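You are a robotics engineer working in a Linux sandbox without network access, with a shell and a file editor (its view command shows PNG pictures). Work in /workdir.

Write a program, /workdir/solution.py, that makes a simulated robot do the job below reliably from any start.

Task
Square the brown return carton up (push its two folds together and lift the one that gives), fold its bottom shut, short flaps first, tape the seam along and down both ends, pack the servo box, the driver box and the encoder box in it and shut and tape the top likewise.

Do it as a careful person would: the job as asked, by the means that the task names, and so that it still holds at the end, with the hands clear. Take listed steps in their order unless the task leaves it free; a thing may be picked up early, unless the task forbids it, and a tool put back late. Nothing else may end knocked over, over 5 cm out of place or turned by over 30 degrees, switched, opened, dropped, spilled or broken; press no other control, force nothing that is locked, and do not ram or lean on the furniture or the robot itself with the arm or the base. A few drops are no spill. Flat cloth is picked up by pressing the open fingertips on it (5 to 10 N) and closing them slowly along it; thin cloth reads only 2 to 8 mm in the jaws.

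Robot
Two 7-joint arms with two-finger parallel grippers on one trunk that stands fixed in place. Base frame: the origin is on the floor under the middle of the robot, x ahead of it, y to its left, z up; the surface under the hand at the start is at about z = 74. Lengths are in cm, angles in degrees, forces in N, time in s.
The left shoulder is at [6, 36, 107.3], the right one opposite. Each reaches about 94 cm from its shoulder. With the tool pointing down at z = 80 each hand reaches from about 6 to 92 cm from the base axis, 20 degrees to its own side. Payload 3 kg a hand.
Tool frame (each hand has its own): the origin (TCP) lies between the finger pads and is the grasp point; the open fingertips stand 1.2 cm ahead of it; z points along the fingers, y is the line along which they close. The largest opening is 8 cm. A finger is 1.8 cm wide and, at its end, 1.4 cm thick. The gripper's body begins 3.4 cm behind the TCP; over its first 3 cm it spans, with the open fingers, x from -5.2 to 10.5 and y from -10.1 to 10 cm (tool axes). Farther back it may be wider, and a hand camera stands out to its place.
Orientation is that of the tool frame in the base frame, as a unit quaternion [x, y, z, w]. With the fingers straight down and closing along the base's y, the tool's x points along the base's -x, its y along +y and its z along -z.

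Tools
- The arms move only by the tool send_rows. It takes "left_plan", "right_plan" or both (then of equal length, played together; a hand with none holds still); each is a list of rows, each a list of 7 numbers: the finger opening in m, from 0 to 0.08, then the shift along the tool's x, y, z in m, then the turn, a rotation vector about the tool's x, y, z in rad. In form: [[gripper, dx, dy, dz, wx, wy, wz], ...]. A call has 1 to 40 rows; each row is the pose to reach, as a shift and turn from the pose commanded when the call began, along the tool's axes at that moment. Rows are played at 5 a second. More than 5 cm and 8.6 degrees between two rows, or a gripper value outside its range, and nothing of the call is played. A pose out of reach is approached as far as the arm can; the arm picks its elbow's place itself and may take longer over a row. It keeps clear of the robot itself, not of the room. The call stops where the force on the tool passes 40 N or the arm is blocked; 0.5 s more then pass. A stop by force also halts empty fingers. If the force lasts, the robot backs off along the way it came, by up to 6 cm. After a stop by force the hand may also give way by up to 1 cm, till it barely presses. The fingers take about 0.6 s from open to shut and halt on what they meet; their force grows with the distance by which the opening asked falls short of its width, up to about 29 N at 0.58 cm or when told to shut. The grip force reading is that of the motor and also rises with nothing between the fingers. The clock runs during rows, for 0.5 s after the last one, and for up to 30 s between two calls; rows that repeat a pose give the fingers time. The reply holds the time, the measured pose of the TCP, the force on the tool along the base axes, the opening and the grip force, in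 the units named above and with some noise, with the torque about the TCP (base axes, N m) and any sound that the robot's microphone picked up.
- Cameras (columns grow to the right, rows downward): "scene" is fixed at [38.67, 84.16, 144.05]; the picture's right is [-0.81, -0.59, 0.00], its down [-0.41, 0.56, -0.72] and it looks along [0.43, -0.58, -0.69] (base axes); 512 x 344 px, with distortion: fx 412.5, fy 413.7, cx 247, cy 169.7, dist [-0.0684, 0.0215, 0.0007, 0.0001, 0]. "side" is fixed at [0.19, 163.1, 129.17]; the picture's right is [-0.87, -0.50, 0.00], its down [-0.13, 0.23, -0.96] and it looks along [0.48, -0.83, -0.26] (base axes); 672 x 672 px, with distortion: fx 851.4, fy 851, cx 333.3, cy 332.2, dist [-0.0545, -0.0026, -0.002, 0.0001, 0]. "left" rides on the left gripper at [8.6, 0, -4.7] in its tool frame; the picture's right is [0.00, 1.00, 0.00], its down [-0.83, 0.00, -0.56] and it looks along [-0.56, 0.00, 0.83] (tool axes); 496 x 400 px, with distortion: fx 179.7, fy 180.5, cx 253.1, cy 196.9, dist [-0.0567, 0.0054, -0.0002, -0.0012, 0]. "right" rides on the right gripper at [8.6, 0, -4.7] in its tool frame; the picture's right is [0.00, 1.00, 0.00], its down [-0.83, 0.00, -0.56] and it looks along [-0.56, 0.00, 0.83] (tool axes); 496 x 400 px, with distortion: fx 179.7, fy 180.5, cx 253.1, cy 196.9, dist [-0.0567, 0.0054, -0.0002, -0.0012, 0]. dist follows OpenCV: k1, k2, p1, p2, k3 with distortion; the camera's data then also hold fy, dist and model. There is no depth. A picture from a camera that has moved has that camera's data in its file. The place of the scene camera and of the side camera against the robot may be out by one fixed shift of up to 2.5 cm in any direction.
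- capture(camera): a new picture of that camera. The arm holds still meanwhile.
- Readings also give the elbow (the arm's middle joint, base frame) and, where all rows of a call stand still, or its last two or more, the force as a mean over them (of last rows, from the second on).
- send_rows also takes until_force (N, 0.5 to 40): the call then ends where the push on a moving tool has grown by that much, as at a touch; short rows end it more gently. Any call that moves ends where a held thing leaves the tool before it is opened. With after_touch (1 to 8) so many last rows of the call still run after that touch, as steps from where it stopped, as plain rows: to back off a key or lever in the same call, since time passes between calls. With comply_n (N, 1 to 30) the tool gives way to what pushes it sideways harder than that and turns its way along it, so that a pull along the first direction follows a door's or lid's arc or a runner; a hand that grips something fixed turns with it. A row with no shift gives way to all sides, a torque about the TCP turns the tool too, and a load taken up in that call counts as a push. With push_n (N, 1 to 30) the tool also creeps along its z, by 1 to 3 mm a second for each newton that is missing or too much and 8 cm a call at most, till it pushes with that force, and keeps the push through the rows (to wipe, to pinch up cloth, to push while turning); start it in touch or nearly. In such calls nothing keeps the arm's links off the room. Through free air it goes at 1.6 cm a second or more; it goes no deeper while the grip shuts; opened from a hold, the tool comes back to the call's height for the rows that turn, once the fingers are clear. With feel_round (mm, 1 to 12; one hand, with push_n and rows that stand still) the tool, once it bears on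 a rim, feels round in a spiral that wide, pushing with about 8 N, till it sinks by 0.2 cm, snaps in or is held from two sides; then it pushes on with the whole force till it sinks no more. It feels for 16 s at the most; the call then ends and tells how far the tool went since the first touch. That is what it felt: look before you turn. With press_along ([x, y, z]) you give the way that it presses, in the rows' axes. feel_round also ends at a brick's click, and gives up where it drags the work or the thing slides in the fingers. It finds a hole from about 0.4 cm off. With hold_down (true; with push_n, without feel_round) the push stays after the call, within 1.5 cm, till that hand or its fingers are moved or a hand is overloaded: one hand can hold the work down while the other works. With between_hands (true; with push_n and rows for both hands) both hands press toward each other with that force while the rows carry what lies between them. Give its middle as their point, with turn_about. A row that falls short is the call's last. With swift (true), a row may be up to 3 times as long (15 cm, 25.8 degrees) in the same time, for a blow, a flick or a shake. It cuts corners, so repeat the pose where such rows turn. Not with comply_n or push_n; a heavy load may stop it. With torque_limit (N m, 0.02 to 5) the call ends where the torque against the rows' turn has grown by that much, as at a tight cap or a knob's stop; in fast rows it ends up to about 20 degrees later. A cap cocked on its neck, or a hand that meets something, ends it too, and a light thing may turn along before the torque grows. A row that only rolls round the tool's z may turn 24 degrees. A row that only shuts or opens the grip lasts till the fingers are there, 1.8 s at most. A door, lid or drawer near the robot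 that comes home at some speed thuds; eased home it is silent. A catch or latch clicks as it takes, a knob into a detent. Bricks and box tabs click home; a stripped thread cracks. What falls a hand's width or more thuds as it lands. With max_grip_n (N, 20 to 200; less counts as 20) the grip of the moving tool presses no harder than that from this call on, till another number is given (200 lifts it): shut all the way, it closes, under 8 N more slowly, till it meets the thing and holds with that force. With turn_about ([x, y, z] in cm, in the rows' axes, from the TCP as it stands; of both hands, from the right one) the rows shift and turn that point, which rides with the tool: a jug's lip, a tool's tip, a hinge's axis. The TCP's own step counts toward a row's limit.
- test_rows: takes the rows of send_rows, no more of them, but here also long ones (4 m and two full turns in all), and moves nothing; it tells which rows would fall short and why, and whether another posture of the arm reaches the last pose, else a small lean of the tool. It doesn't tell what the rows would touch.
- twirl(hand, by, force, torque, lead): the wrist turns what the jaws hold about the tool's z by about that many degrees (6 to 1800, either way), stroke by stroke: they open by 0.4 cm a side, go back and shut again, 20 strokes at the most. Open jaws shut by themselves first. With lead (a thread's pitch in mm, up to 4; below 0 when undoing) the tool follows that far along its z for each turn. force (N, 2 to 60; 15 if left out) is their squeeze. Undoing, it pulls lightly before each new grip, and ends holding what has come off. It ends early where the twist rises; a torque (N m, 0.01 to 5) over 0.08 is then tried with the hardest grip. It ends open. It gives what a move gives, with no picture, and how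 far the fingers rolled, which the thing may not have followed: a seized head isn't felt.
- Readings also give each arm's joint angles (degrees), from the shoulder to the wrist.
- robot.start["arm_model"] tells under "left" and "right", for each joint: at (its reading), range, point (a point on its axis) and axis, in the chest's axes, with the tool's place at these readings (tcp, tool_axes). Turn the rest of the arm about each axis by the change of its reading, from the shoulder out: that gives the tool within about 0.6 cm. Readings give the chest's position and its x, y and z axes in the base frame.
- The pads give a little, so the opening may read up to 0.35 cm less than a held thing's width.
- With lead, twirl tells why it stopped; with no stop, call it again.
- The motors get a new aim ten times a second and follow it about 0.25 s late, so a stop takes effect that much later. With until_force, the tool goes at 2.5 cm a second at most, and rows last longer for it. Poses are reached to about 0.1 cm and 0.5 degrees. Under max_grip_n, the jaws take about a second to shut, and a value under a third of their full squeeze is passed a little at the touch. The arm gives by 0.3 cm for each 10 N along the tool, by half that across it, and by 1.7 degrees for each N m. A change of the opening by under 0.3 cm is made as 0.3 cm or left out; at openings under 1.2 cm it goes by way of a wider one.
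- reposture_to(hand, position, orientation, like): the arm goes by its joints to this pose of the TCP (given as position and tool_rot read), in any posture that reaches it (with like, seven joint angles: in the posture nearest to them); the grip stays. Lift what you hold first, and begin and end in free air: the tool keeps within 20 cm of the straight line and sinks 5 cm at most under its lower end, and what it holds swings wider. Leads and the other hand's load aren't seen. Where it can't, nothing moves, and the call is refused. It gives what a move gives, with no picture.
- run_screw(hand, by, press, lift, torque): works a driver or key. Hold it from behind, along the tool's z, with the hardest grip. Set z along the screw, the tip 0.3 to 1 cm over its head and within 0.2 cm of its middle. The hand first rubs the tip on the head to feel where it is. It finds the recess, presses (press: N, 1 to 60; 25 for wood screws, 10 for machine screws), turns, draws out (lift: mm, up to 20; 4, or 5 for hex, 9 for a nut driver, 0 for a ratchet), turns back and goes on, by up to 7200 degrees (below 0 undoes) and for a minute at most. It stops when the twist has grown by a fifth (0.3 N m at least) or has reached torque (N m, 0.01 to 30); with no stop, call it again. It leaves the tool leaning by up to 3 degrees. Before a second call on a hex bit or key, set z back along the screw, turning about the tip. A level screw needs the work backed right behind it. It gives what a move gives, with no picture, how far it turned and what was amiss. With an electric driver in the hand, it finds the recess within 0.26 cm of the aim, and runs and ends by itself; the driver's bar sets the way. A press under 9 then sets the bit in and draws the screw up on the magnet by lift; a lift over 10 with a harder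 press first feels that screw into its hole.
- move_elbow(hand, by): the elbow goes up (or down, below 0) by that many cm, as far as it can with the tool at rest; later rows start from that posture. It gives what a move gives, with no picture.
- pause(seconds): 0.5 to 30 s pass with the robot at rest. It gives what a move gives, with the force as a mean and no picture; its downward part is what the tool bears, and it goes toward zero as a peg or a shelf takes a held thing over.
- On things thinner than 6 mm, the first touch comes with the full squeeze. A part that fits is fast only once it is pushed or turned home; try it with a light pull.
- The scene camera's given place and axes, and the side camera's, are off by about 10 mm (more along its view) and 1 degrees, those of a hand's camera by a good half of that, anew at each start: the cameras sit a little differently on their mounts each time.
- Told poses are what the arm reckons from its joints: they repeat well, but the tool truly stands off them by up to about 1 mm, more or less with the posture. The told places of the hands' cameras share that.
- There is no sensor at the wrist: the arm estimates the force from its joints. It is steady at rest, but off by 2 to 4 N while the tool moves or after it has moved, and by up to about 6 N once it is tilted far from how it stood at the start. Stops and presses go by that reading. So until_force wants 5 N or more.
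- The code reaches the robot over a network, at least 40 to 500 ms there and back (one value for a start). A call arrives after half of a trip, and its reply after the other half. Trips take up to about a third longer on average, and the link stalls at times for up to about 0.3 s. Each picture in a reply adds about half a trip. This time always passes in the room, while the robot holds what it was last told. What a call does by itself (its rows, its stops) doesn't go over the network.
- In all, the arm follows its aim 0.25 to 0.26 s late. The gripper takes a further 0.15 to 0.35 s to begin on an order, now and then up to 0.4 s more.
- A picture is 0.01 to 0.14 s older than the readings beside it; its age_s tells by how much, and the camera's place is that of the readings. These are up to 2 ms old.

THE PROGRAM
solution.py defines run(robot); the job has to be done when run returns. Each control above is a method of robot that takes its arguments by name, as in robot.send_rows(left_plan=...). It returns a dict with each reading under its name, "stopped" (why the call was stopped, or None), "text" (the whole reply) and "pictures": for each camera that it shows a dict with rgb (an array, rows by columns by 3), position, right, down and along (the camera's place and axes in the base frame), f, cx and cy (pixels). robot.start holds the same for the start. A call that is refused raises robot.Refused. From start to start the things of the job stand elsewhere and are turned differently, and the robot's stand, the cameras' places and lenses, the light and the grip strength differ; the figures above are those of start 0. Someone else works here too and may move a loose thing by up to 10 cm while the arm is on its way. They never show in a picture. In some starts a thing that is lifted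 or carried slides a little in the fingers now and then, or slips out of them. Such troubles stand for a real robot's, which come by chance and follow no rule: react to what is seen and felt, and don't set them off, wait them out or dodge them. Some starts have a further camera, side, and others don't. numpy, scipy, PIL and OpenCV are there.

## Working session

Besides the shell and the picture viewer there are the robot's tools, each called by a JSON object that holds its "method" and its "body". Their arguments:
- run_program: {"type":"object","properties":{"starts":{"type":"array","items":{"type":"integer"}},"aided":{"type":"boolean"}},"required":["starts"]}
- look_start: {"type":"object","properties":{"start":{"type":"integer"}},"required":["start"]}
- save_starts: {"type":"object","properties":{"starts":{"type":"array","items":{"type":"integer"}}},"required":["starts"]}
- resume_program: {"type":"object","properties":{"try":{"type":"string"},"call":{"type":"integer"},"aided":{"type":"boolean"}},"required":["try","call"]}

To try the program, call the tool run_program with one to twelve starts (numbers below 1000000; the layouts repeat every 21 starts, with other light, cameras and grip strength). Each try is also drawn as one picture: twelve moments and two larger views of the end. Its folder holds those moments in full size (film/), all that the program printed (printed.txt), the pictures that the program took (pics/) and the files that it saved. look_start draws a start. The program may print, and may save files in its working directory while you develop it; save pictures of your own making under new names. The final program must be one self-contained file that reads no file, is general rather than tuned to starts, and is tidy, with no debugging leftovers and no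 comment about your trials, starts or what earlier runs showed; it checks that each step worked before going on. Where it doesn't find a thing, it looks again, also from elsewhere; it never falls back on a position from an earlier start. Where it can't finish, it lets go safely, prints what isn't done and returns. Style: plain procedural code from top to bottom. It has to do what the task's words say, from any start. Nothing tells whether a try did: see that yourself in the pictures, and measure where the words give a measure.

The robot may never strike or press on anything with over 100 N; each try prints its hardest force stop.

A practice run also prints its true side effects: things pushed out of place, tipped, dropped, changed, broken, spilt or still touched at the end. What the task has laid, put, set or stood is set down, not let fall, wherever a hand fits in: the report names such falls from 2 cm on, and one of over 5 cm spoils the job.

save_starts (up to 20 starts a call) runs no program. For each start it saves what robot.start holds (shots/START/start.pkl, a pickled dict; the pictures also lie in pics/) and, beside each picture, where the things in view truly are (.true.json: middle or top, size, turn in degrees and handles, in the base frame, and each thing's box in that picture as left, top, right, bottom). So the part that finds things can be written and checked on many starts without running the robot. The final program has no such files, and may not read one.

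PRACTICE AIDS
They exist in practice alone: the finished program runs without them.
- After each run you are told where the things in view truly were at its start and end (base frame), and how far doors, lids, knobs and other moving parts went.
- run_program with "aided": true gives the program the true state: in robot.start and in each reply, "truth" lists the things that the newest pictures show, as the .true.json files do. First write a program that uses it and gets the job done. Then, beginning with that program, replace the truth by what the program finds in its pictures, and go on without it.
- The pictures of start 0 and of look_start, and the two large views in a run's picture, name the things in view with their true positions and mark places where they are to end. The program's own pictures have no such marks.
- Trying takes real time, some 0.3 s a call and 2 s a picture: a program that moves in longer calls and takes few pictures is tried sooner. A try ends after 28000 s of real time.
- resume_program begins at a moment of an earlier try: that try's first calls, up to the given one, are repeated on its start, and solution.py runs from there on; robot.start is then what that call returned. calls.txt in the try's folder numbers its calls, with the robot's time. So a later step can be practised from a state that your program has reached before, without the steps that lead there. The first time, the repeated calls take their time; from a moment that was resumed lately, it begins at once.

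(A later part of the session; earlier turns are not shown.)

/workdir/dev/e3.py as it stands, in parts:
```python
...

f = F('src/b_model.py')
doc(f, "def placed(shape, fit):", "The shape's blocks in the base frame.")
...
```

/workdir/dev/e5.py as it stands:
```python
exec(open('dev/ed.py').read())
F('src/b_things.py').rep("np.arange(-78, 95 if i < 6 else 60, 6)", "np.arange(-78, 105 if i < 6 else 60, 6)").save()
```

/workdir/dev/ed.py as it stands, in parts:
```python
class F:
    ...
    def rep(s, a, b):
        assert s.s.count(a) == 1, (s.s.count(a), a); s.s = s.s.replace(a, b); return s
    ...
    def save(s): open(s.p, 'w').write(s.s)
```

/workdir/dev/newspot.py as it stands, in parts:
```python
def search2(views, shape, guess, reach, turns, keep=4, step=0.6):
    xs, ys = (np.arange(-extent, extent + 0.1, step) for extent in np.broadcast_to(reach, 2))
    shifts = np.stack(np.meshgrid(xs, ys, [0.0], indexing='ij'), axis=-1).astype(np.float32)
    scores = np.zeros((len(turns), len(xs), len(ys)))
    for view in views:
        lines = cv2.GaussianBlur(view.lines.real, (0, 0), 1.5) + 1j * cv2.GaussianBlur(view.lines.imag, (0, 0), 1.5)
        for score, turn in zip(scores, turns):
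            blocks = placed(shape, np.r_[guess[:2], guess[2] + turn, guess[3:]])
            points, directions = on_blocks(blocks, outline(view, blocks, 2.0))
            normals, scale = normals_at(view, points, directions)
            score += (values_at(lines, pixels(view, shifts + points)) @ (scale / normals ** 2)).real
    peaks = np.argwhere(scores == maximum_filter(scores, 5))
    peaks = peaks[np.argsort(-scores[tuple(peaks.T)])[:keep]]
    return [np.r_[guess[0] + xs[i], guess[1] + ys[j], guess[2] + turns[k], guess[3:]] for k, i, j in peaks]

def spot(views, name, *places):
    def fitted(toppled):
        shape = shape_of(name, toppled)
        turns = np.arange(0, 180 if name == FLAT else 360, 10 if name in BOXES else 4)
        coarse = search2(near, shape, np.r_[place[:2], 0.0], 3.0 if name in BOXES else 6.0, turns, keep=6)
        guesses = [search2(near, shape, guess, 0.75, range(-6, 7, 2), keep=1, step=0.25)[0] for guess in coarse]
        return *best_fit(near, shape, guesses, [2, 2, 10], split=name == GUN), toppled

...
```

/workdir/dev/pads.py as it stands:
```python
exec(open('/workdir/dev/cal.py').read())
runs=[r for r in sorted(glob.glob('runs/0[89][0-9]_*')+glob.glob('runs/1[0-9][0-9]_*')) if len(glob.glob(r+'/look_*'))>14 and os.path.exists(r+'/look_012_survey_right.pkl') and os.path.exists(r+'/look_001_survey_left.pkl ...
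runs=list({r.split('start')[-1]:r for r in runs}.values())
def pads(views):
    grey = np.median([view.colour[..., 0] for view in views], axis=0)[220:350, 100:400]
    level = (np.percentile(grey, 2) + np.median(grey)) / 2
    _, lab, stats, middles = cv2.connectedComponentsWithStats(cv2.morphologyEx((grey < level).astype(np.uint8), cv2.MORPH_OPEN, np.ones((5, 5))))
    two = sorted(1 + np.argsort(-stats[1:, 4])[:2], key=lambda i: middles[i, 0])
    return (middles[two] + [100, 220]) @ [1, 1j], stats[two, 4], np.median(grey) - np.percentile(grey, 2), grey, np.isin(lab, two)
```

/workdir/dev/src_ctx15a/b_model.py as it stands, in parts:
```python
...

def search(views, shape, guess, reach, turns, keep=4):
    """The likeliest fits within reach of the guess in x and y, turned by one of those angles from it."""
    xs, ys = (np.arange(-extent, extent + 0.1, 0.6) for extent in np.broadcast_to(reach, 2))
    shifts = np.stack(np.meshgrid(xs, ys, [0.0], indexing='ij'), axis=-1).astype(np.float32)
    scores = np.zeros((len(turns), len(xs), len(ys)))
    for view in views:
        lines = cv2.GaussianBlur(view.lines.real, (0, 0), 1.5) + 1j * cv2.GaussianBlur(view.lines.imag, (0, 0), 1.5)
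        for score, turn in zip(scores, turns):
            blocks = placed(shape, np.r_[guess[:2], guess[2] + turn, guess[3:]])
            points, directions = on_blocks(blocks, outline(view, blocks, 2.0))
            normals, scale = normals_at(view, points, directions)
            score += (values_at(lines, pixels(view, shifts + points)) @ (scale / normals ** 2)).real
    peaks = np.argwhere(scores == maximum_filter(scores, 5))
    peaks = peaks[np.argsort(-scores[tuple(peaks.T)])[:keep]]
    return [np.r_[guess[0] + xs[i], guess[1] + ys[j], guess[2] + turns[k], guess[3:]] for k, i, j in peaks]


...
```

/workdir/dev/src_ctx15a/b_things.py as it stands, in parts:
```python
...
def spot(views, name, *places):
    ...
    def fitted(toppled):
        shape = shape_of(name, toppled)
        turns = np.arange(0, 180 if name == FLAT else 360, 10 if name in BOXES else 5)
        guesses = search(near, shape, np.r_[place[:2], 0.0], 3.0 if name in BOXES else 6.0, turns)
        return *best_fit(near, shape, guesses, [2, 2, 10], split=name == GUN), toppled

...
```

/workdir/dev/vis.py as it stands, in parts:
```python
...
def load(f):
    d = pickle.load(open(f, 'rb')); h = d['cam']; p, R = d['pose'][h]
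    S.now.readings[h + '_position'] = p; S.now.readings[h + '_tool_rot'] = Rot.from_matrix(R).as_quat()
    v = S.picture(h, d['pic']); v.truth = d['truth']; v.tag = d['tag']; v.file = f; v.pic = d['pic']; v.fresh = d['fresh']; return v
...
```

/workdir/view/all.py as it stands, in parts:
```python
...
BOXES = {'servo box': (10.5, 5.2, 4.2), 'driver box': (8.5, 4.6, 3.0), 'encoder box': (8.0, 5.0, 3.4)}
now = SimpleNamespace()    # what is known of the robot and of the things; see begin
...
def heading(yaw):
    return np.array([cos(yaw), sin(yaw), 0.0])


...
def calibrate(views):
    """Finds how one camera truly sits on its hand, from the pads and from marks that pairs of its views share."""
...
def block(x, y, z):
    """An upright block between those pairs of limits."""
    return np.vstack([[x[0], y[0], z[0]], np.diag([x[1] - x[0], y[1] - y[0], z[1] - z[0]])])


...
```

```bash
cd /workdir; cat > dev/t.py <<'EOF'
exec(open('/workdir/dev/pads.py').read())
exec(open('/workdir/dev/newspot.py').read(),S.__dict__)
import re
rs=[r for r in runs if int(r[5:8])>=98][int(sys.argv[1])::2]
so=S.shape_of; out={}
for r in rs:
    fs=sorted(glob.glob(r+'/look_*')); S.now.edge=pickle.load(open(fs[14],'rb'))['edge']
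    for h in S.HANDS: S.calibrate([load(f) for f in fs[:12] if h in f])
    ff=[f for f in fs if '_flat_' in f][-2:]
    vs=[load(f) for f in ff]; t=vs[1].truth['brown return carton']; c=np.array(t['centre'],float)+7*S.heading(t['yaw'])
    if 'brown return carton' not in vs[1].fresh: continue
    for hl in (17,17.15,17.3):
        for top in (0.75,0.9,1.1,1.3):
            S.shape_of=lambda n,tp: (lambda: [S.block((-hl,hl),(-S.DEPTH,S.DEPTH),(S.TABLE,S.TABLE+top))])
            x=S.spot(vs,S.FLAT,c); e=x.centre-c
            out.setdefault((hl,top),[]).append((e@x.along,e@x.across,x.score))
for k,v in out.items():
    v=np.array(v); v=v[abs(v[:,0])<2]; print(k,len(v),np.percentile(v[:,0],[0,50,100]),np.percentile(v[:,1],[0,50,100]),np.percentile(v[:,2],[0,50]))
EOF
export OMP_NUM_THREADS=1; python dev/t.py 0 > /tmp/a & python dev/t.py 1; wait; cat /tmp/a
```

```text
(17, 0.75) 15 [0.01 0.29 0.38] [-0.17 -0.03  0.12] [0.7  0.84]
(17, 0.9) 15 [0.06 0.32 0.41] [-0.17 -0.05  0.11] [0.7  0.82]
(17, 1.1) 15 [-0.13  0.17  0.43] [-0.16 -0.04  0.11] [0.71 0.8 ]
(17, 1.3) 15 [-0.09  0.2   0.45] [-0.15 -0.03  0.11] [0.66 0.74]
(17.15, 0.75) 15 [-0.08  0.2   0.51] [-0.17 -0.04  0.12] [0.7  0.82]
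(17.15, 0.9) 15 [-0.03  0.17  0.5 ] [-0.17 -0.05  0.11] [0.72 0.81]
(17.15, 1.1) 15 [-0.11  0.28  0.55] [-0.16 -0.04  0.11] [0.68 0.77]
(17.15, 1.3) 15 [-0.07  0.4   0.69] [-0.16 -0.03  0.11] [0.59 0.72]
(17.3, 0.75) 15 [-0.04  0.24  0.6 ] [-0.17 -0.04  0.12] [0.73 0.82]
(17.3, 0.9) 15 [-0.02  0.28  0.66] [-0.17 -0.05  0.11] [0.7  0.79]
(17.3, 1.1) 15 [0.16 0.52 0.74] [-0.16 -0.04  0.11] [0.64 0.76]
(17.3, 1.3) 15 [0.36 0.7  0.85] [-0.15 -0.03  0.11] [0.62 0.72]Traceback (most recent call last):
  File "/workdir/dev/t.py", line 10, in <module>
    vs=[load(f) for f in ff]; t=vs[1].truth['brown return carton']; c=np.array(t['centre'],float)+7*S.heading(t['yaw'])
                                ~~^^^
IndexError: list index out of range
```

```bash
cd /workdir; cat > /tmp/e.py <<'EOF'
exec(open('/workdir/dev/ed.py').read())
F('src/b_model.py').rep("def search(views, shape, guess, reach, turns, keep=4):","def search(views, shape, guess, reach, turns, keep=4, step=0.6):").rep("np.arange(-extent, extent + 0.1, 0.6)","np.arange(-extent, extent + 0.1, step)").save()
F('src/b_things.py').rep("""10 if name in BOXES else 5)
        guesses = search(near, shape, np.r_[place[:2], 0.0], 3.0 if name in BOXES else 6.0, turns)
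""","""10 if name in BOXES else 4)
        rough = search(near, shape, np.r_[place[:2], 0.0], 3.0 if name in BOXES else 6.0, turns, keep=6)
        guesses = [search(near, shape, guess, 0.75, range(-6, 7, 2), step=0.25)[0] for guess in rough]
""").save()
EOF
python /tmp/e.py; diff -r src dev/src_ctx15a; cat dev/go dev/sm; dev/go 0 99 - 5
```

```text
diff -r src/b_model.py dev/src_ctx15a/b_model.py
101c101
< def search(views, shape, guess, reach, turns, keep=4, step=0.6):
---
> def search(views, shape, guess, reach, turns, keep=4):
103c103
<     xs, ys = (np.arange(-extent, extent + 0.1, step) for extent in np.broadcast_to(reach, 2))
---
>     xs, ys = (np.arange(-extent, extent + 0.1, 0.6) for extent in np.broadcast_to(reach, 2))
diff -r src/b_things.py dev/src_ctx15a/b_things.py
120,122c120,121
<         turns = np.arange(0, 180 if name == FLAT else 360, 10 if name in BOXES else 4)
<         rough = search(near, shape, np.r_[place[:2], 0.0], 3.0 if name in BOXES else 6.0, turns, keep=6)
<         guesses = [search(near, shape, guess, 0.75, range(-6, 7, 2), step=0.25)[0] for guess in rough]
---
>         turns = np.arange(0, 180 if name == FLAT else 360, 10 if name in BOXES else 5)
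>         guesses = search(near, shape, np.r_[place[:2], 0.0], 3.0 if name in BOXES else 6.0, turns)
#!/usr/bin/env python3
"""go FROM TO [run] [tries]: builds the stage driver; with a run, its state before step FROM"""
import sys, glob, base64, pickle, ast
a = sys.argv[1:]; st = ''
if len(a) > 2 and a[2] != '-':
    raw = open(glob.glob('/workdir/runs/%s*/state_%02d.pkl' % (a[2], int(a[0])))[0], 'rb').read(); st = base64.b64encode(raw).decode(); print('resume at call', pickle.loads(raw)[0])
s = ''.join(open(f).read() for f in sorted(glob.glob('/workdir/src/*.py')) + ['/workdir/dev/aid.py', '/workdir/dev/drv.py'])
s += 'FROM, TO, TRIES, STATE = %s, %s, %s, %r\n' % (a[0], a[1], a[3] if len(a) > 3 else 1, st)
ast.parse(s); open('/workdir/solution.py', 'w').write(s)
#!/usr/bin/env python3
"""sm RUNPREFIX: short summary of the logs"""
import sys, glob, re
for d in sorted(glob.glob('/workdir/runs/%s*' % sys.argv[1])):
    try: L = open(d + '/log.txt').read().splitlines()
    except OSError: continue
    last = [l for l in L if l.startswith('####')]; out = []
    step = 0; low = {}
    for i, l in enumerate(L):
        if l.startswith('####'): step = int(l.split()[1])
        if l.startswith('TROUBLE'): out.append('  T@%d call %s: %s' % (step, [x for x in L[:i] if x[:1].isdigit()][-1].split()[0], l[8:110]))
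        if l.startswith('Traceback'): out.append('  CRASH ' + ' | '.join(L[i:][-5:])[:300])
        m = re.match(r'\s+(found inside|found|carton|pre) ([a-z]+).* s(-?\d\.\d+)', l)
        if m:
            k = ('in' if 'inside' in l else 'p' if 'pre ' in l else '') + m.group(2)[:3]; low[k] = min(low.get(k, 1), float(m.group(3)))
            e = re.search(r'err \[\s*(\S+)\s+(\S+?)\s*\] (\S+)', l)
            if e and (max(abs(float(e.group(1))), abs(float(e.group(2)))) > 0.6 or abs(float(e.group(3))) > 3.5): out.append('  E@%d' % step + l[:130])
        if re.match(r'\s+tape ', l):
            v = list(map(int, l.split()[1:])); low['wall'] = min(low.get('wall', 1), min(v[:2] + v[-2:]) / 100); low['seam'] = min(low.get('seam', 1), min(v[2:-2]) / 100)
        if re.search(r'thud|crack|crunch|tear', l): out.append('  S@%d ' % step + l[:20] + ' ' + l[-60:])
    print(d.split('/')[-1], last[-1].split()[1] + ' ' + last[-1].split()[-1] if last else '-', ' '.join('%s%.0f' % (k, 100 * v) for k, v in low.items() if v < dict(wall=.2, seam=.4, bot=.53, top=.53, ope=.53, hal=.53).get(k, .68)), 'slide %s' % max([abs(float(x)) for x in re.findall(r'sw[-\d.]+,(\S+)', ' '.join(L))] or [0]), 'slides', sum('slide_carton' in l for l in L), 'grip', max([float(l.split()[-1]) for l in L if l.startswith('   grip')] or [0]))
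    for o in out[:10]: print(o)
```

{"method": "run_program", "body": {"starts": [243,244,245,246,247,248,249,250,251,252,253,254], "aided": true}}

```text
start 243: the program ran to its end; ended at 1221 s after 438 calls; force stops 0; side effects: none; picture: runs/106_start243/film.png
truly, at the start (base frame, cm): brown return carton middle [70.3, 35.0, 74.2], turned -80.0 degrees; servo box middle [67.3, 52.8, 76.1], turned -96.0 degrees; brown return carton inside top [66.4, 34.3, 81.3], turned -80.0 degrees; driver box middle [88.2, 55.9, 75.5], turned 1.0 degrees; encoder box middle [63.0, -19.5, 75.7], turned -36.0 degrees; red tape gun middle [76.9, 0.1, 76.9], turned 12.0 degrees; brown return carton right bottom flap middle [65.5, 16.9, 74.4], turned to -0.0 degrees (shut 90.0, open 0.0); brown return carton back bottom flap middle [64.6, 19.8, 75.1], turned to 0.0 degrees (shut 90.0, open 0.0); brown return carton right wall middle [73.1, 18.2, 74.4], turned to 2.0 degrees (shut 90.0, open 0.0); brown return carton back wall middle [72.6, 21.2, 75.1], turned to 178.0 degrees (shut 90.0, open 0.0); brown return carton right top flap middle [80.8, 19.5, 74.4], turned to -0.0 degrees (shut 90.0, open 0.0); brown return carton left bottom flap middle [62.1, 36.7, 74.8], turned to 0.0 degrees (shut 90.0, open 0.0); brown return carton back top flap middle [80.6, 22.6, 75.1], turned to 0.0 degrees (shut 90.0, open 0.0); brown return carton front bottom flap middle [62.2, 33.6, 74.2], turned to 0.0 degrees (shut 90.0, open 0.0)
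truly, at the end (base frame, cm): brown return carton middle [70.8, 22.0, 78.7], turned -92.0 degrees; servo box middle [64.0, 28.7, 76.8], turned 178.0 degrees; brown return carton inside top [63.6, 22.2, 74.8], turned -92.0 degrees; driver box middle [64.0, 15.7, 76.2], turned -1.0 degrees; encoder box middle [64.0, 21.0, 76.2], turned 178.0 degrees; brown return carton left top flap middle [63.8, 28.8, 82.9], turned to 89.9 degrees (shut 90.0, open 0.0); brown return carton left wall middle [63.9, 32.3, 78.7], turned to 89.5 degrees (shut 90.0, open 0.0); brown return carton back top flap middle [60.0, 22.2, 83.3], turned to 90.3 degrees (shut 90.0, open 0.0); brown return carton front top flap middle [67.2, 22.1, 83.3], turned to 90.1 degrees (shut 90.0, open 0.0); brown return carton back wall middle [56.4, 22.3, 78.7], turned to 90.5 degrees (shut 90.0, open 0.0); brown return carton left bottom flap middle [63.8, 28.8, 74.5], turned to 89.7 degrees (shut 90.0, open 0.0); brown return carton right top flap middle [63.4, 15.5, 82.9], turned to 89.9 degrees (shut 90.0, open 0.0); brown return carton back bottom flap middle [60.0, 22.2, 74.2], turned to 90.0 degrees (shut 90.0, open 0.0); brown return carton front bottom flap middle [67.2, 22.1, 74.2], turned to 90.0 degrees (shut 90.0, open 0.0); brown return carton right wall middle [63.3, 12.0, 78.7], turned to 89.5 degrees (shut 90.0, open 0.0); brown return carton right bottom flap middle [63.4, 15.5, 74.5], turned to 89.7 degrees (shut 90.0, open 0.0)
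truly, parts that move: brown return carton right bottom flap turns from 90 (shut) to 0 (open) degrees: -0 at the start, -0 to 154.2 on the way, 89.7 at the end; brown return carton back bottom flap turns from 90 (shut) to 0 (open) degrees: 0 at the start, 0 to 90.4 on the way, 90 at the end; brown return carton right wall turns from 90 (shut) to 0 (open) degrees: 2 at the start, 2 to 130.4 on the way, 89.5 at the end; brown return carton back wall turns from 90 (shut) to 0 (open) degrees: 178 at the start, 49.6 to 178 on the way, 90.5 at the end; brown return carton right top flap turns from 90 (shut) to 0 (open) degrees: -0 at the start, -135.6 to 128.5 on the way, 89.9 at the end; brown return carton left bottom flap turns from 90 (shut) to 0 (open) degrees: 0 at the start, 0 to 159.5 on the way, 89.7 at the end; brown return carton back top flap turns from 90 (shut) to 0 (open) degrees: 0 at the start, -102.5 to 90.4 on the way, 90.3 at the end; brown return carton front bottom flap turns from 90 (shut) to 0 (open) degrees: 0 at the start, 0 to 90.7 on the way, 90 at the end
DONE

start 244: the program ran to its end; ended at 1316 s after 434 calls; force stops 0; side effects: none; picture: runs/106_start244/film.png
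truly, at the start (base frame, cm): brown return carton middle [72.3, 36.8, 74.2], turned -90.0 degrees; servo box middle [77.0, 56.6, 76.1], turned 119.0 degrees; brown return carton inside top [68.4, 36.8, 81.3], turned -90.0 degrees; driver box middle [72.4, 72.7, 75.5], turned 87.0 degrees; encoder box middle [76.8, -21.0, 75.7], turned -41.0 degrees; brown return carton right bottom flap middle [64.7, 19.7, 74.4], turned to -0.0 degrees (shut 90.0, open 0.0); brown return carton back bottom flap middle [64.3, 22.7, 75.1], turned to 0.0 degrees (shut 90.0, open 0.0); brown return carton back wall middle [72.4, 22.8, 75.1], turned to 178.0 degrees (shut 90.0, open 0.0); red tape gun middle [78.9, 4.1, 76.9], turned 2.0 degrees; brown return carton left bottom flap middle [64.6, 39.8, 74.8], turned to 0.0 degrees (shut 90.0, open 0.0); brown return carton back top flap middle [80.6, 22.9, 75.1], turned to 0.0 degrees (shut 90.0, open 0.0); brown return carton front bottom flap middle [64.2, 36.7, 74.2], turned to 0.0 degrees (shut 90.0, open 0.0)
truly, at the end (base frame, cm): brown return carton middle [75.2, 25.8, 78.7], turned -93.0 degrees; servo box middle [68.4, 32.3, 76.8], turned -2.0 degrees; brown return carton inside top [68.0, 26.2, 74.8], turned -93.0 degrees; driver box middle [68.1, 19.8, 76.2], turned -2.0 degrees; encoder box middle [68.4, 25.4, 76.0], turned 178.0 degrees; brown return carton left top flap middle [68.5, 32.5, 82.9], turned to 89.9 degrees (shut 90.0, open 0.0); brown return carton left wall middle [68.6, 36.0, 78.7], turned to 87.4 degrees (shut 90.0, open 0.0); brown return carton back top flap middle [64.4, 25.8, 83.3], turned to 90.3 degrees (shut 90.0, open 0.0); brown return carton front top flap middle [71.6, 26.0, 83.3],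 turned to 90.2 degrees (shut 90.0, open 0.0); brown return carton back wall middle [60.8, 26.0, 78.7], turned to 92.6 degrees (shut 90.0, open 0.0); brown return carton left bottom flap middle [68.5, 32.5, 74.5], turned to 89.7 degrees (shut 90.0, open 0.0); brown return carton right top flap middle [67.5, 19.3, 82.9], turned to 89.9 degrees (shut 90.0, open 0.0); brown return carton back bottom flap middle [64.4, 25.8, 74.2], turned to 90.0 degrees (shut 90.0, open 0.0); brown return carton front bottom flap middle [71.6, 26.0, 74.2], turned to 90.0 degrees (shut 90.0, open 0.0); brown return carton right wall middle [67.4, 15.7, 78.7], turned to 87.4 degrees (shut 90.0, open 0.0); brown return carton right bottom flap middle [67.5, 19.3, 74.5], turned to 89.7 degrees (shut 90.0, open 0.0)
truly, parts that move: brown return carton right bottom flap turns from 90 (shut) to 0 (open) degrees: -0 at the start, -0 to 157.3 on the way, 89.7 at the end; brown return carton back bottom flap turns from 90 (shut) to 0 (open) degrees: 0 at the start, 0 to 90.5 on the way, 90 at the end; brown return carton back wall turns from 90 (shut) to 0 (open) degrees: 178 at the start, 48.9 to 178 on the way, 92.6 at the end; brown return carton left bottom flap turns from 90 (shut) to 0 (open) degrees: 0 at the start, 0 to 155.5 on the way, 89.7 at the end; brown return carton back top flap turns from 90 (shut) to 0 (open) degrees: 0 at the start, -104.6 to 90.3 on the way, 90.3 at the end; brown return carton front bottom flap turns from 90 (shut) to 0 (open) degrees: 0 at the start, 0 to 90.5 on the way, 90 at the end; brown return carton left wall turns from 90 (shut) to 0 (open) degrees: 2 at the start, 2 to 131.1 on the way, 87.4 at the end; brown return carton left top flap turns from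 90 (shut) to 0 (open) degrees: 0 at the start, -137.7 to 122.8 on the way, 89.9 at the end
DONE

start 245: the program ran to its end; ended at 1308 s after 544 calls; force stops 0; side effects: none; picture: runs/106_start245/film.png
truly, at the start (base frame, cm): brown return carton middle [74.4, 26.5, 74.2], turned -102.0 degrees; servo box middle [82.9, 61.6, 76.1], turned 24.0 degrees; brown return carton inside top [70.5, 27.3, 81.3], turned -102.0 degrees; driver box middle [77.1, 45.1, 75.5], turned 27.0 degrees; encoder box middle [81.8, -26.1, 75.7], turned -163.0 degrees; brown return carton right bottom flap middle [63.4, 11.4, 74.4], turned to -0.0 degrees (shut 90.0, open 0.0); brown return carton back bottom flap middle [63.6, 14.4, 75.1], turned to 0.0 degrees (shut 90.0, open 0.0); brown return carton left bottom flap middle [67.4, 31.0, 74.8], turned to 0.0 degrees (shut 90.0, open 0.0); brown return carton back wall middle [71.6, 12.8, 75.1], turned to 178.0 degrees (shut 90.0, open 0.0); brown return carton front bottom flap middle [66.5, 28.1, 74.2], turned to 0.0 degrees (shut 90.0, open 0.0); brown return carton back top flap middle [79.6, 11.1, 75.1], turned to 0.0 degrees (shut 90.0, open 0.0); brown return carton left wall middle [75.0, 29.4, 74.8], turned to 2.0 degrees (shut 90.0, open 0.0); red tape gun middle [83.2, -5.1, 76.9], turned -2.0 degrees
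truly, at the end (base frame, cm): brown return carton middle [75.7, 17.8, 78.7], turned -91.0 degrees; servo box middle [69.0, 24.1, 76.8], turned -4.0 degrees; brown return carton inside top [68.5, 18.0, 74.8], turned -91.0 degrees; driver box middle [69.0, 11.7, 76.2], turned 179.0 degrees; encoder box middle [69.2, 16.9, 76.2], turned -1.0 degrees; brown return carton left top flap middle [68.7, 24.5, 82.9], turned to 89.9 degrees (shut 90.0, open 0.0); brown return carton left wall middle [68.7, 28.0, 78.7], turned to 88.8 degrees (shut 90.0, open 0.0); brown return carton back top flap middle [64.9, 17.8, 83.3], turned to 90.1 degrees (shut 90.0, open 0.0); brown return carton front top flap middle [72.1, 17.9, 83.3], turned to 90.2 degrees (shut 90.0, open 0.0); brown return carton back wall middle [61.3, 17.9, 78.7], turned to 91.2 degrees (shut 90.0, open 0.0); brown return carton left bottom flap middle [68.7, 24.5, 74.5], turned to 89.7 degrees (shut 90.0, open 0.0); brown return carton right top flap middle [68.3, 11.2, 82.9], turned to 89.9 degrees (shut 90.0, open 0.0); brown return carton back bottom flap middle [64.9, 17.8, 74.2], turned to 90.0 degrees (shut 90.0, open 0.0); brown return carton right wall middle [68.3, 7.7, 78.7], turned to 88.8 degrees (shut 90.0, open 0.0); brown return carton front bottom flap middle [72.1, 17.9, 74.2], turned to 90.0 degrees (shut 90.0, open 0.0)
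truly, parts that move: brown return carton right bottom flap turns from 90 (shut) to 0 (open) degrees: -0 at the start, -0 to 158.2 on the way, 89.7 at the end; brown return carton back bottom flap turns from 90 (shut) to 0 (open) degrees: 0 at the start, 0 to 90 on the way, 90 at the end; brown return carton left bottom flap turns from 90 (shut) to 0 (open) degrees: 0 at the start, 0 to 157.7 on the way, 89.7 at the end; brown return carton back wall turns from 90 (shut) to 0 (open) degrees: 178 at the start, 48.4 to 178 on the way, 91.2 at the end; brown return carton front bottom flap turns from 90 (shut) to 0 (open) degrees: 0 at the start, 0 to 90 on the way, 90 at the end; brown return carton back top flap turns from 90 (shut) to 0 (open) degrees: 0 at the start, -101.9 to 90.2 on the way, 90.1 at the end; brown return carton left wall turns from 90 (shut) to 0 (open) degrees: 2 at the start, 2 to 131.6 on the way, 88.8 at the end; brown return carton left top flap turns from 90 (shut) to 0 (open) degrees: 0 at the start, -137.5 to 123.2 on the way, 89.9 at the end
While 12: 309 stopped in row 11 (left hand): the held thing left the tool; the comma
While 13: 371 stopped in row 4 (left hand): the held thing left the tool; the comman
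DONE

start 246: the program ran to its end; ended at 1257 s after 452 calls; force stops 0; side effects: none; picture: runs/106_start246/film.png
truly, at the start (base frame, cm): brown return carton middle [72.3, 36.0, 74.2], turned -90.0 degrees; servo box middle [62.4, 60.4, 76.1], turned -167.0 degrees; brown return carton inside top [68.3, 36.0, 81.3], turned -90.0 degrees; driver box middle [81.2, 57.5, 75.5], turned 130.0 degrees; encoder box middle [63.4, -12.8, 75.7], turned -80.0 degrees; brown return carton right bottom flap middle [64.6, 19.0, 74.4], turned to -0.0 degrees (shut 90.0, open 0.0); brown return carton back bottom flap middle [64.2, 22.0, 75.1], turned to 0.0 degrees (shut 90.0, open 0.0); red tape gun middle [75.2, 2.4, 76.9], turned 2.0 degrees; brown return carton left bottom flap middle [64.6, 39.0, 74.8], turned to 0.0 degrees (shut 90.0, open 0.0); brown return carton back wall middle [72.3, 22.0, 75.1], turned to 178.0 degrees (shut 90.0, open 0.0); brown return carton front bottom flap middle [64.2, 36.0, 74.2], turned to 0.0 degrees (shut 90.0, open 0.0); brown return carton left wall middle [72.3, 39.0, 74.8], turned to 2.0 degrees (shut 90.0, open 0.0)
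truly, at the end (base frame, cm): brown return carton middle [70.8, 23.9, 78.7], turned -92.0 degrees; servo box middle [64.5, 30.7, 76.8], turned -2.0 degrees; brown return carton inside top [63.7, 24.2, 74.8], turned -92.0 degrees; driver box middle [64.1, 17.9, 76.2], turned -2.0 degrees; encoder box middle [64.1, 23.5, 76.2], turned -2.0 degrees; brown return carton left top flap middle [63.9, 30.8, 82.9], turned to 90.0 degrees (shut 90.0, open 0.0); brown return carton left wall middle [64.0, 34.4, 78.7], turned to 90.4 degrees (shut 90.0, open 0.0); brown return carton back top flap middle [60.0, 24.4, 83.3], turned to 90.3 degrees (shut 90.0, open 0.0); brown return carton front top flap middle [67.3, 24.0, 83.3], turned to 90.3 degrees (shut 90.0, open 0.0); brown return carton back wall middle [56.5, 24.6, 78.7], turned to 89.6 degrees (shut 90.0, open 0.0); brown return carton left bottom flap middle [63.9, 30.8, 74.5], turned to 89.7 degrees (shut 90.0, open 0.0); brown return carton right top flap middle [63.4, 17.6, 82.9], turned to 90.0 degrees (shut 90.0, open 0.0); brown return carton back bottom flap middle [60.0, 24.4, 74.2], turned to 90.0 degrees (shut 90.0, open 0.0); brown return carton front bottom flap middle [67.3, 24.0, 74.2], turned to 90.0 degrees (shut 90.0, open 0.0); brown return carton right wall middle [63.3, 14.1, 78.7], turned to 90.4 degrees (shut 90.0, open 0.0); brown return carton right bottom flap middle [63.4, 17.6, 74.5], turned to 89.7 degrees (shut 90.0, open 0.0)
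truly, parts that move: brown return carton right bottom flap turns from 90 (shut) to 0 (open) degrees: -0 at the start, -0 to 155.3 on the way, 89.7 at the end; brown return carton back bottom flap turns from 90 (shut) to 0 (open) degrees: 0 at the start, 0 to 90.7 on the way, 90 at the end; brown return carton left bottom flap turns from 90 (shut) to 0 (open) degrees: 0 at the start, 0 to 159.1 on the way, 89.7 at the end; brown return carton back wall turns from 90 (shut) to 0 (open) degrees: 178 at the start, 49.3 to 178 on the way, 89.6 at the end; brown return carton front bottom flap turns from 90 (shut) to 0 (open) degrees: 0 at the start, 0 to 90.6 on the way, 90 at the end; brown return carton left wall turns from 90 (shut) to 0 (open) degrees: 2 at the start, 2 to 130.7 on the way, 90.4 at the end; brown return carton left top flap turns from 90 (shut) to 0 (open) degrees: 0 at the start, -135.4 to 122.8 on the way, 90 at the end; brown return carton front top flap turns from 90 (shut) to 0 (open) degrees: 0 at the start, -96.2 to 90.4 on the way, 90.3 at the end
While 8: 140 stopped in row 2 (right hand): the held thing left the tool; the comma
DONE

start 247: the program ran to its end; ended at 1302 s after 491 calls; force stops 0; side effects: none; picture: runs/106_start247/film.png
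truly, at the start (base frame, cm): brown return carton middle [75.5, 30.0, 74.2], turned -121.0 degrees; servo box middle [69.2, 50.2, 76.1], turned -92.0 degrees; brown return carton inside top [72.2, 32.1, 81.3], turned -121.0 degrees; driver box middle [85.0, 48.6, 75.5], turned -164.0 degrees; encoder box middle [64.6, -15.6, 75.7], turned -53.0 degrees; brown return carton right bottom flap middle [60.1, 19.5, 74.4], turned to -0.0 degrees (shut 90.0, open 0.0); brown return carton right wall middle [66.7, 15.5, 74.4], turned to 2.0 degrees (shut 90.0, open 0.0); brown return carton back bottom flap middle [61.3, 22.3, 75.1], turned to 0.0 degrees (shut 90.0, open 0.0); brown return carton back wall middle [68.2, 18.1, 75.1], turned to 178.0 degrees (shut 90.0, open 0.0); red tape gun middle [76.6, 0.0, 76.9], turned 3.0 degrees; brown return carton back top flap middle [75.2, 13.8, 75.1], turned to 0.0 degrees (shut 90.0, open 0.0); brown return carton front bottom flap middle [68.6, 34.3, 74.2], turned to 0.0 degrees (shut 90.0, open 0.0); brown return carton left bottom flap middle [70.5, 36.6, 74.8], turned to 0.0 degrees (shut 90.0, open 0.0)
truly, at the end (base frame, cm): brown return carton middle [70.6, 21.2, 78.7], turned -92.0 degrees; servo box middle [64.4, 28.1, 76.8], turned 178.0 degrees; brown return carton inside top [63.4, 21.4, 74.8], turned -92.0 degrees; driver box middle [63.7, 14.9, 76.2], turned 178.0 degrees; encoder box middle [64.0, 20.7, 76.2], turned -2.0 degrees; brown return carton left top flap middle [63.5, 28.2, 82.9], turned to 89.7 degrees (shut 90.0, open 0.0); brown return carton left wall middle [63.7, 31.8, 78.7], turned to 91.0 degrees (shut 90.0, open 0.0); brown return carton back top flap middle [59.8, 21.8, 83.3],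 turned to 90.0 degrees (shut 90.0, open 0.0); brown return carton front top flap middle [67.0, 21.3, 83.3], turned to 90.0 degrees (shut 90.0, open 0.0); brown return carton back wall middle [56.2, 21.9, 78.7], turned to 89.0 degrees (shut 90.0, open 0.0); brown return carton left bottom flap middle [63.5, 28.2, 74.5], turned to 89.7 degrees (shut 90.0, open 0.0); brown return carton right top flap middle [63.3, 15.0, 82.9], turned to 89.7 degrees (shut 90.0, open 0.0); brown return carton back bottom flap middle [59.8, 21.8, 74.2], turned to 90.0 degrees (shut 90.0, open 0.0); brown return carton front bottom flap middle [67.0, 21.3, 74.2], turned to 90.0 degrees (shut 90.0, open 0.0); red tape gun middle [76.7, -0.1, 76.9], turned 2.0 degrees; brown return carton right wall middle [63.1, 11.4, 78.7], turned to 91.0 degrees (shut 90.0, open 0.0)
truly, parts that move: brown return carton right bottom flap turns from 90 (shut) to 0 (open) degrees: -0 at the start, -0 to 154.6 on the way, 89.7 at the end; brown return carton right wall turns from 90 (shut) to 0 (open) degrees: 2 at the start, 2 to 131.6 on the way, 91 at the end; brown return carton back bottom flap turns from 90 (shut) to 0 (open) degrees: 0 at the start, 0 to 90.5 on the way, 90 at the end; brown return carton back wall turns from 90 (shut) to 0 (open) degrees: 178 at the start, 48.4 to 178 on the way, 89 at the end; brown return carton back top flap turns from 90 (shut) to 0 (open) degrees: 0 at the start, -105.9 to 90.1 on the way, 90 at the end; brown return carton front bottom flap turns from 90 (shut) to 0 (open) degrees: 0 at the start, 0 to 90.5 on the way, 90 at the end; brown return carton left bottom flap turns from 90 (shut) to 0 (open) degrees: 0 at the start, 0 to 161.1 on the way, 89.7 at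 the end; brown return carton left wall turns from 90 (shut) to 0 (open) degrees: 2 at the start, 2 to 131.6 on the way, 91 at the end
While 8: 161 stopped in row 1 (right hand): the held thing left the tool; the comma
While 8: 242 stopped in row 3 (right hand): the held thing left the tool; the comma
DONE

start 248: the program ran to its end; ended at 1262 s after 438 calls; force stops 0; side effects: none; picture: runs/106_start248/film.png
truly, at the start (base frame, cm): brown return carton middle [70.8, 38.4, 74.2], turned -112.0 degrees; servo box middle [61.6, 70.7, 76.1], turned 102.0 degrees; brown return carton inside top [67.1, 39.9, 81.3], turned -112.0 degrees; driver box middle [83.3, 67.5, 75.5], turned 32.0 degrees; encoder box middle [63.0, -22.4, 75.7], turned -22.0 degrees; brown return carton right bottom flap middle [57.3, 25.5, 74.4], turned to -0.0 degrees (shut 90.0, open 0.0); brown return carton back bottom flap middle [58.1, 28.4, 75.1], turned to 0.0 degrees (shut 90.0, open 0.0); brown return carton right wall middle [64.5, 22.6, 74.4], turned to 2.0 degrees (shut 90.0, open 0.0); brown return carton back wall middle [65.6, 25.4, 75.1], turned to 178.0 degrees (shut 90.0, open 0.0); brown return carton left bottom flap middle [64.7, 44.1, 74.8], turned to 0.0 degrees (shut 90.0, open 0.0); brown return carton front bottom flap middle [63.2, 41.4, 74.2], turned to 0.0 degrees (shut 90.0, open 0.0); red tape gun middle [74.4, 5.4, 76.9], turned 3.0 degrees; brown return carton back top flap middle [73.2, 22.4, 75.1], turned to 0.0 degrees (shut 90.0, open 0.0); brown return carton left wall middle [71.9, 41.2, 74.8], turned to 2.0 degrees (shut 90.0, open 0.0)
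truly, at the end (base frame, cm): brown return carton middle [70.7, 27.0, 78.7], turned -92.0 degrees; servo box middle [64.2, 34.0, 76.8], turned -2.0 degrees; brown return carton inside top [63.5, 27.3, 74.8], turned -92.0 degrees; driver box middle [63.6, 21.4, 76.2], turned -3.0 degrees; encoder box middle [64.0, 26.8, 76.1], turned 178.0 degrees; brown return carton left top flap middle [63.7, 34.0, 82.9], turned to 90.0 degrees (shut 90.0, open 0.0); brown return carton left wall middle [63.9, 37.6, 78.7], turned to 90.6 degrees (shut 90.0, open 0.0); brown return carton back top flap middle [59.9, 27.6, 83.3], turned to 90.3 degrees (shut 90.0, open 0.0); brown return carton front top flap middle [67.1, 27.2, 83.3], turned to 90.3 degrees (shut 90.0, open 0.0); brown return carton back wall middle [56.3, 27.7, 78.7], turned to 89.4 degrees (shut 90.0, open 0.0); brown return carton left bottom flap middle [63.7, 34.0, 74.5], turned to 89.7 degrees (shut 90.0, open 0.0); brown return carton right top flap middle [63.3, 20.8, 82.9], turned to 90.0 degrees (shut 90.0, open 0.0); brown return carton back bottom flap middle [59.9, 27.6, 74.2], turned to 90.0 degrees (shut 90.0, open 0.0); brown return carton front bottom flap middle [67.1, 27.2, 74.2], turned to 90.0 degrees (shut 90.0, open 0.0); brown return carton right wall middle [63.1, 17.2, 78.7], turned to 90.6 degrees (shut 90.0, open 0.0); brown return carton right bottom flap middle [63.3, 20.8, 74.5], turned to 89.7 degrees (shut 90.0, open 0.0)
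truly, parts that move: brown return carton right bottom flap turns from 90 (shut) to 0 (open) degrees: -0 at the start, -0 to 158.6 on the way, 89.7 at the end; brown return carton back bottom flap turns from 90 (shut) to 0 (open) degrees: 0 at the start, 0 to 90.6 on the way, 90 at the end; brown return carton right wall turns from 90 (shut) to 0 (open) degrees: 2 at the start, 2 to 130.8 on the way, 90.6 at the end; brown return carton back wall turns from 90 (shut) to 0 (open) degrees: 178 at the start, 49.2 to 178 on the way, 89.4 at the end; brown return carton left bottom flap turns from 90 (shut) to 0 (open) degrees: 0 at the start, 0 to 163.3 on the way, 89.7 at the end; brown return carton front bottom flap turns from 90 (shut) to 0 (open) degrees: 0 at the start, 0 to 90.8 on the way, 90 at the end; brown return carton back top flap turns from 90 (shut) to 0 (open) degrees: 0 at the start, -105.1 to 90.3 on the way, 90.3 at the end; brown return carton left wall turns from 90 (shut) to 0 (open) degrees: 2 at the start, 2 to 130.8 on the way, 90.6 at the end
While 16: 351 stopped in row 6 (right hand): the held thing left the tool; the comma
DONE

start 249: the program ran to its end; ended at 1119 s after 423 calls; force stops 0; side effects: none; picture: runs/106_start249/film.png
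truly, at the start (base frame, cm): brown return carton middle [72.3, 36.0, 74.2], turned -90.0 degrees; servo box middle [71.1, 73.2, 76.1], turned -125.0 degrees; brown return carton inside top [68.3, 36.0, 81.3], turned -90.0 degrees; driver box middle [70.1, 57.4, 75.5], turned 20.0 degrees; encoder box middle [64.6, -15.7, 75.7], turned -48.0 degrees; brown return carton right bottom flap middle [64.6, 19.0, 74.4], turned to -0.0 degrees (shut 90.0, open 0.0); brown return carton back bottom flap middle [64.2, 22.0, 75.1], turned to 0.0 degrees (shut 90.0, open 0.0)
truly, at the end (base frame, cm): brown return carton middle [70.6, 23.9, 78.7], turned -92.0 degrees; servo box middle [64.2, 30.7, 76.8], turned 178.0 degrees; brown return carton inside top [63.4, 24.2, 74.8], turned -92.0 degrees; driver box middle [63.5, 18.1, 76.2], turned 177.0 degrees; encoder box middle [63.8, 23.5, 76.2], turned -3.0 degrees; brown return carton left top flap middle [63.6, 30.9, 82.9], turned to 90.0 degrees (shut 90.0, open 0.0); brown return carton left wall middle [63.8, 34.4, 78.7], turned to 90.5 degrees (shut 90.0, open 0.0); brown return carton back top flap middle [59.8, 24.4, 83.3], turned to 90.3 degrees (shut 90.0, open 0.0); brown return carton front top flap middle [67.0, 24.0, 83.3], turned to 90.2 degrees (shut 90.0, open 0.0); brown return carton back wall middle [56.2, 24.6, 78.7], turned to 89.5 degrees (shut 90.0, open 0.0); brown return carton left bottom flap middle [63.6, 30.9, 74.5], turned to 89.7 degrees (shut 90.0, open 0.0); brown return carton right top flap middle [63.2, 17.6, 82.9], turned to 90.0 degrees (shut 90.0, open 0.0); brown return carton back bottom flap middle [59.8, 24.4, 74.2], turned to 90.0 degrees (shut 90.0, open 0.0); brown return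 carton front bottom flap middle [67.0, 24.0, 74.2], turned to 90.0 degrees (shut 90.0, open 0.0); brown return carton right wall middle [63.0, 14.1, 78.7], turned to 90.5 degrees (shut 90.0, open 0.0); brown return carton right bottom flap middle [63.2, 17.6, 74.5], turned to 89.7 degrees (shut 90.0, open 0.0)
truly, parts that move: brown return carton right bottom flap turns from 90 (shut) to 0 (open) degrees: -0 at the start, -0 to 158.4 on the way, 89.7 at the end; brown return carton back bottom flap turns from 90 (shut) to 0 (open) degrees: 0 at the start, 0 to 90.5 on the way, 90 at the end; brown return carton left bottom flap turns from 90 (shut) to 0 (open) degrees: 0 at the start, 0 to 156.2 on the way, 89.7 at the end; brown return carton front bottom flap turns from 90 (shut) to 0 (open) degrees: 0 at the start, 0 to 90.7 on the way, 90 at the end; brown return carton left wall turns from 90 (shut) to 0 (open) degrees: 2 at the start, 2 to 132 on the way, 90.5 at the end; brown return carton left top flap turns from 90 (shut) to 0 (open) degrees: 0 at the start, -136.4 to 122.8 on the way, 90 at the end; brown return carton front top flap turns from 90 (shut) to 0 (open) degrees: 0 at the start, -99.6 to 90.2 on the way, 90.2 at the end; brown return carton back wall turns from 90 (shut) to 0 (open) degrees: 178 at the start, 48 to 178 on the way, 89.5 at the end
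DONE

start 250: the program ran to its end; ended at 1163 s after 463 calls; force stops 0; side effects: none; picture: runs/106_start250/film.png
truly, at the start (base frame, cm): brown return carton middle [65.7, 34.4, 74.2], turned -72.0 degrees; servo box middle [61.9, 66.1, 76.1], turned -133.0 degrees; brown return carton inside top [62.0, 33.1, 81.3], turned -72.0 degrees; driver box middle [83.2, 45.7, 75.5], turned -131.0 degrees; encoder box middle [65.7, -16.8, 75.7], turned 45.0 degrees; red tape gun middle [71.7, 1.5, 76.9], turned -1.0 degrees; brown return carton left bottom flap middle [57.4, 34.8, 74.8], turned to 0.0 degrees (shut 90.0, open 0.0); brown return carton front bottom flap middle [58.0, 31.9, 74.2], turned to 0.0 degrees (shut 90.0, open 0.0); brown return carton right bottom flap middle [63.6, 15.8, 74.4], turned to -0.0 degrees (shut 90.0, open 0.0); brown return carton left wall middle [64.8, 37.2, 74.8], turned to 2.0 degrees (shut 90.0, open 0.0); brown return carton back bottom flap middle [62.3, 18.6, 75.1], turned to 0.0 degrees (shut 90.0, open 0.0); brown return carton right wall middle [71.0, 18.2, 74.4], turned to 2.0 degrees (shut 90.0, open 0.0); brown return carton back wall middle [70.1, 21.1, 75.1], turned to 178.0 degrees (shut 90.0, open 0.0); brown return carton left top flap middle [72.1, 39.6, 74.8], turned to 0.0 degrees (shut 90.0, open 0.0); brown return carton front top flap middle [73.4, 36.9, 74.2], turned to 0.0 degrees (shut 90.0, open 0.0)
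truly, at the end (base frame, cm): brown return carton middle [70.7, 23.2, 78.7], turned -91.0 degrees; servo box middle [64.0, 29.8, 76.8], turned 178.0 degrees; brown return carton inside top [63.6, 23.4, 74.8], turned -91.0 degrees; driver box middle [63.9, 17.5, 76.2], turned 179.0 degrees; encoder box middle [64.1, 22.8, 76.2], turned 179.0 degrees; brown return carton left top flap middle [63.7, 30.1, 82.9], turned to 90.0 degrees (shut 90.0, open 0.0); brown return carton left wall middle [63.8, 33.6, 78.7], turned to 90.3 degrees (shut 90.0, open 0.0); brown return carton back top flap middle [59.9, 23.6, 83.3], turned to 90.3 degrees (shut 90.0, open 0.0); brown return carton front top flap middle [67.2, 23.3, 83.3], turned to 90.3 degrees (shut 90.0, open 0.0); brown return carton back wall middle [56.4, 23.7, 78.7], turned to 89.7 degrees (shut 90.0, open 0.0); brown return carton left bottom flap middle [63.7, 30.1, 74.5], turned to 89.7 degrees (shut 90.0, open 0.0); brown return carton right top flap middle [63.4, 16.8, 82.9], turned to 90.0 degrees (shut 90.0, open 0.0); brown return carton back bottom flap middle [59.9, 23.6, 74.2], turned to 90.0 degrees (shut 90.0, open 0.0); brown return carton front bottom flap middle [67.2, 23.3, 74.2], turned to 90.0 degrees (shut 90.0, open 0.0); red tape gun middle [71.8, 1.7, 76.9], turned -1.0 degrees; brown return carton right wall middle [63.3, 13.3, 78.7], turned to 90.3 degrees (shut 90.0, open 0.0)
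truly, parts that move: brown return carton left bottom flap turns from 90 (shut) to 0 (open) degrees: 0 at the start, 0 to 155.4 on the way, 89.7 at the end; brown return carton front bottom flap turns from 90 (shut) to 0 (open) degrees: 0 at the start, 0 to 90.6 on the way, 90 at the end; brown return carton right bottom flap turns from 90 (shut) to 0 (open) degrees: -0 at the start, -0 to 156.7 on the way, 89.7 at the end; brown return carton left wall turns from 90 (shut) to 0 (open) degrees: 2 at the start, 2 to 130.9 on the way, 90.3 at the end; brown return carton back bottom flap turns from 90 (shut) to 0 (open) degrees: 0 at the start, 0 to 90.6 on the way, 90 at the end; brown return carton right wall turns from 90 (shut) to 0 (open) degrees: 2 at the start, 2 to 130.9 on the way, 90.3 at the end; brown return carton back wall turns from 90 (shut) to 0 (open) degrees: 178 at the start, 49.1 to 178 on the way, 89.7 at the end; brown return carton left top flap turns from 90 (shut) to 0 (open) degrees: 0 at the start, -135.8 to 122.8 on the way, 90 at the end
While 13: 290 stopped in row 5 (left hand): the held thing left the tool; the comman
DONE

start 251: the program ran to its end; ended at 1383 s after 475 calls; force stops 0; side effects: none; picture: runs/106_start251/film.png
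truly, at the start (base frame, cm): servo box middle [76.7, 67.7, 76.1], turned 133.0 degrees; brown return carton inside top [78.6, 37.2, 81.3], turned 141.0 degrees; driver box middle [62.9, 64.1, 75.5], turned -41.0 degrees; encoder box middle [61.5, -13.4, 75.7], turned -143.0 degrees; brown return carton right top flap middle [58.0, 38.8, 74.4], turned to -0.0 degrees (shut 90.0, open 0.0); red tape gun middle [76.4, 7.3, 76.9], turned 22.0 degrees; brown return carton back top flap middle [60.1, 36.6, 75.1], turned to 0.0 degrees (shut 90.0, open 0.0); brown return carton right wall middle [62.9, 44.9, 74.4], turned to 2.0 degrees (shut 90.0, open 0.0); brown return carton back wall middle [65.2, 42.9, 75.1], turned to 178.0 degrees (shut 90.0, open 0.0); brown return carton left top flap middle [73.6, 26.2, 74.8], turned to 0.0 degrees (shut 90.0, open 0.0); brown return carton front top flap middle [71.0, 27.8, 74.2], turned to 0.0 degrees (shut 90.0, open 0.0); brown return carton right bottom flap middle [67.8, 50.9, 74.4], turned to -0.0 degrees (shut 90.0, open 0.0); brown return carton back bottom flap middle [70.4, 49.3, 75.1], turned to 0.0 degrees (shut 90.0, open 0.0); brown return carton left wall middle [78.4, 32.2, 74.8], turned to 2.0 degrees (shut 90.0, open 0.0)
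truly, at the end (base frame, cm): brown return carton middle [70.7, 29.0, 78.7], turned -93.0 degrees; servo box middle [64.3, 35.1, 76.8], turned 175.0 degrees; brown return carton inside top [63.5, 29.4, 74.8], turned -93.0 degrees; driver box middle [64.0, 23.2, 76.2], turned 178.0 degrees; encoder box middle [64.3, 28.2, 76.2], turned -3.0 degrees; brown return carton left top flap middle [63.9, 35.8, 82.9], turned to 90.0 degrees (shut 90.0, open 0.0); brown return carton back top flap middle [59.9, 29.2, 83.3], turned to 90.2 degrees (shut 90.0, open 0.0); brown return carton left wall middle [64.0, 39.4, 78.7], turned to 88.6 degrees (shut 90.0, open 0.0); brown return carton front top flap middle [67.1, 29.2, 83.3], turned to 90.3 degrees (shut 90.0, open 0.0); brown return carton back wall middle [56.3, 29.4, 78.7], turned to 91.4 degrees (shut 90.0, open 0.0); brown return carton right top flap middle [63.1, 22.6, 82.9], turned to 90.0 degrees (shut 90.0, open 0.0); brown return carton left bottom flap middle [63.9, 35.8, 74.5], turned to 89.7 degrees (shut 90.0, open 0.0); brown return carton back bottom flap middle [59.9, 29.2, 74.2], turned to 90.0 degrees (shut 90.0, open 0.0); brown return carton front bottom flap middle [67.1, 29.2, 74.2], turned to 90.0 degrees (shut 90.0, open 0.0); brown return carton right wall middle [62.9, 19.0, 78.7], turned to 88.6 degrees (shut 90.0, open 0.0); brown return carton right bottom flap middle [63.1, 22.6, 74.5], turned to 89.7 degrees (shut 90.0, open 0.0)
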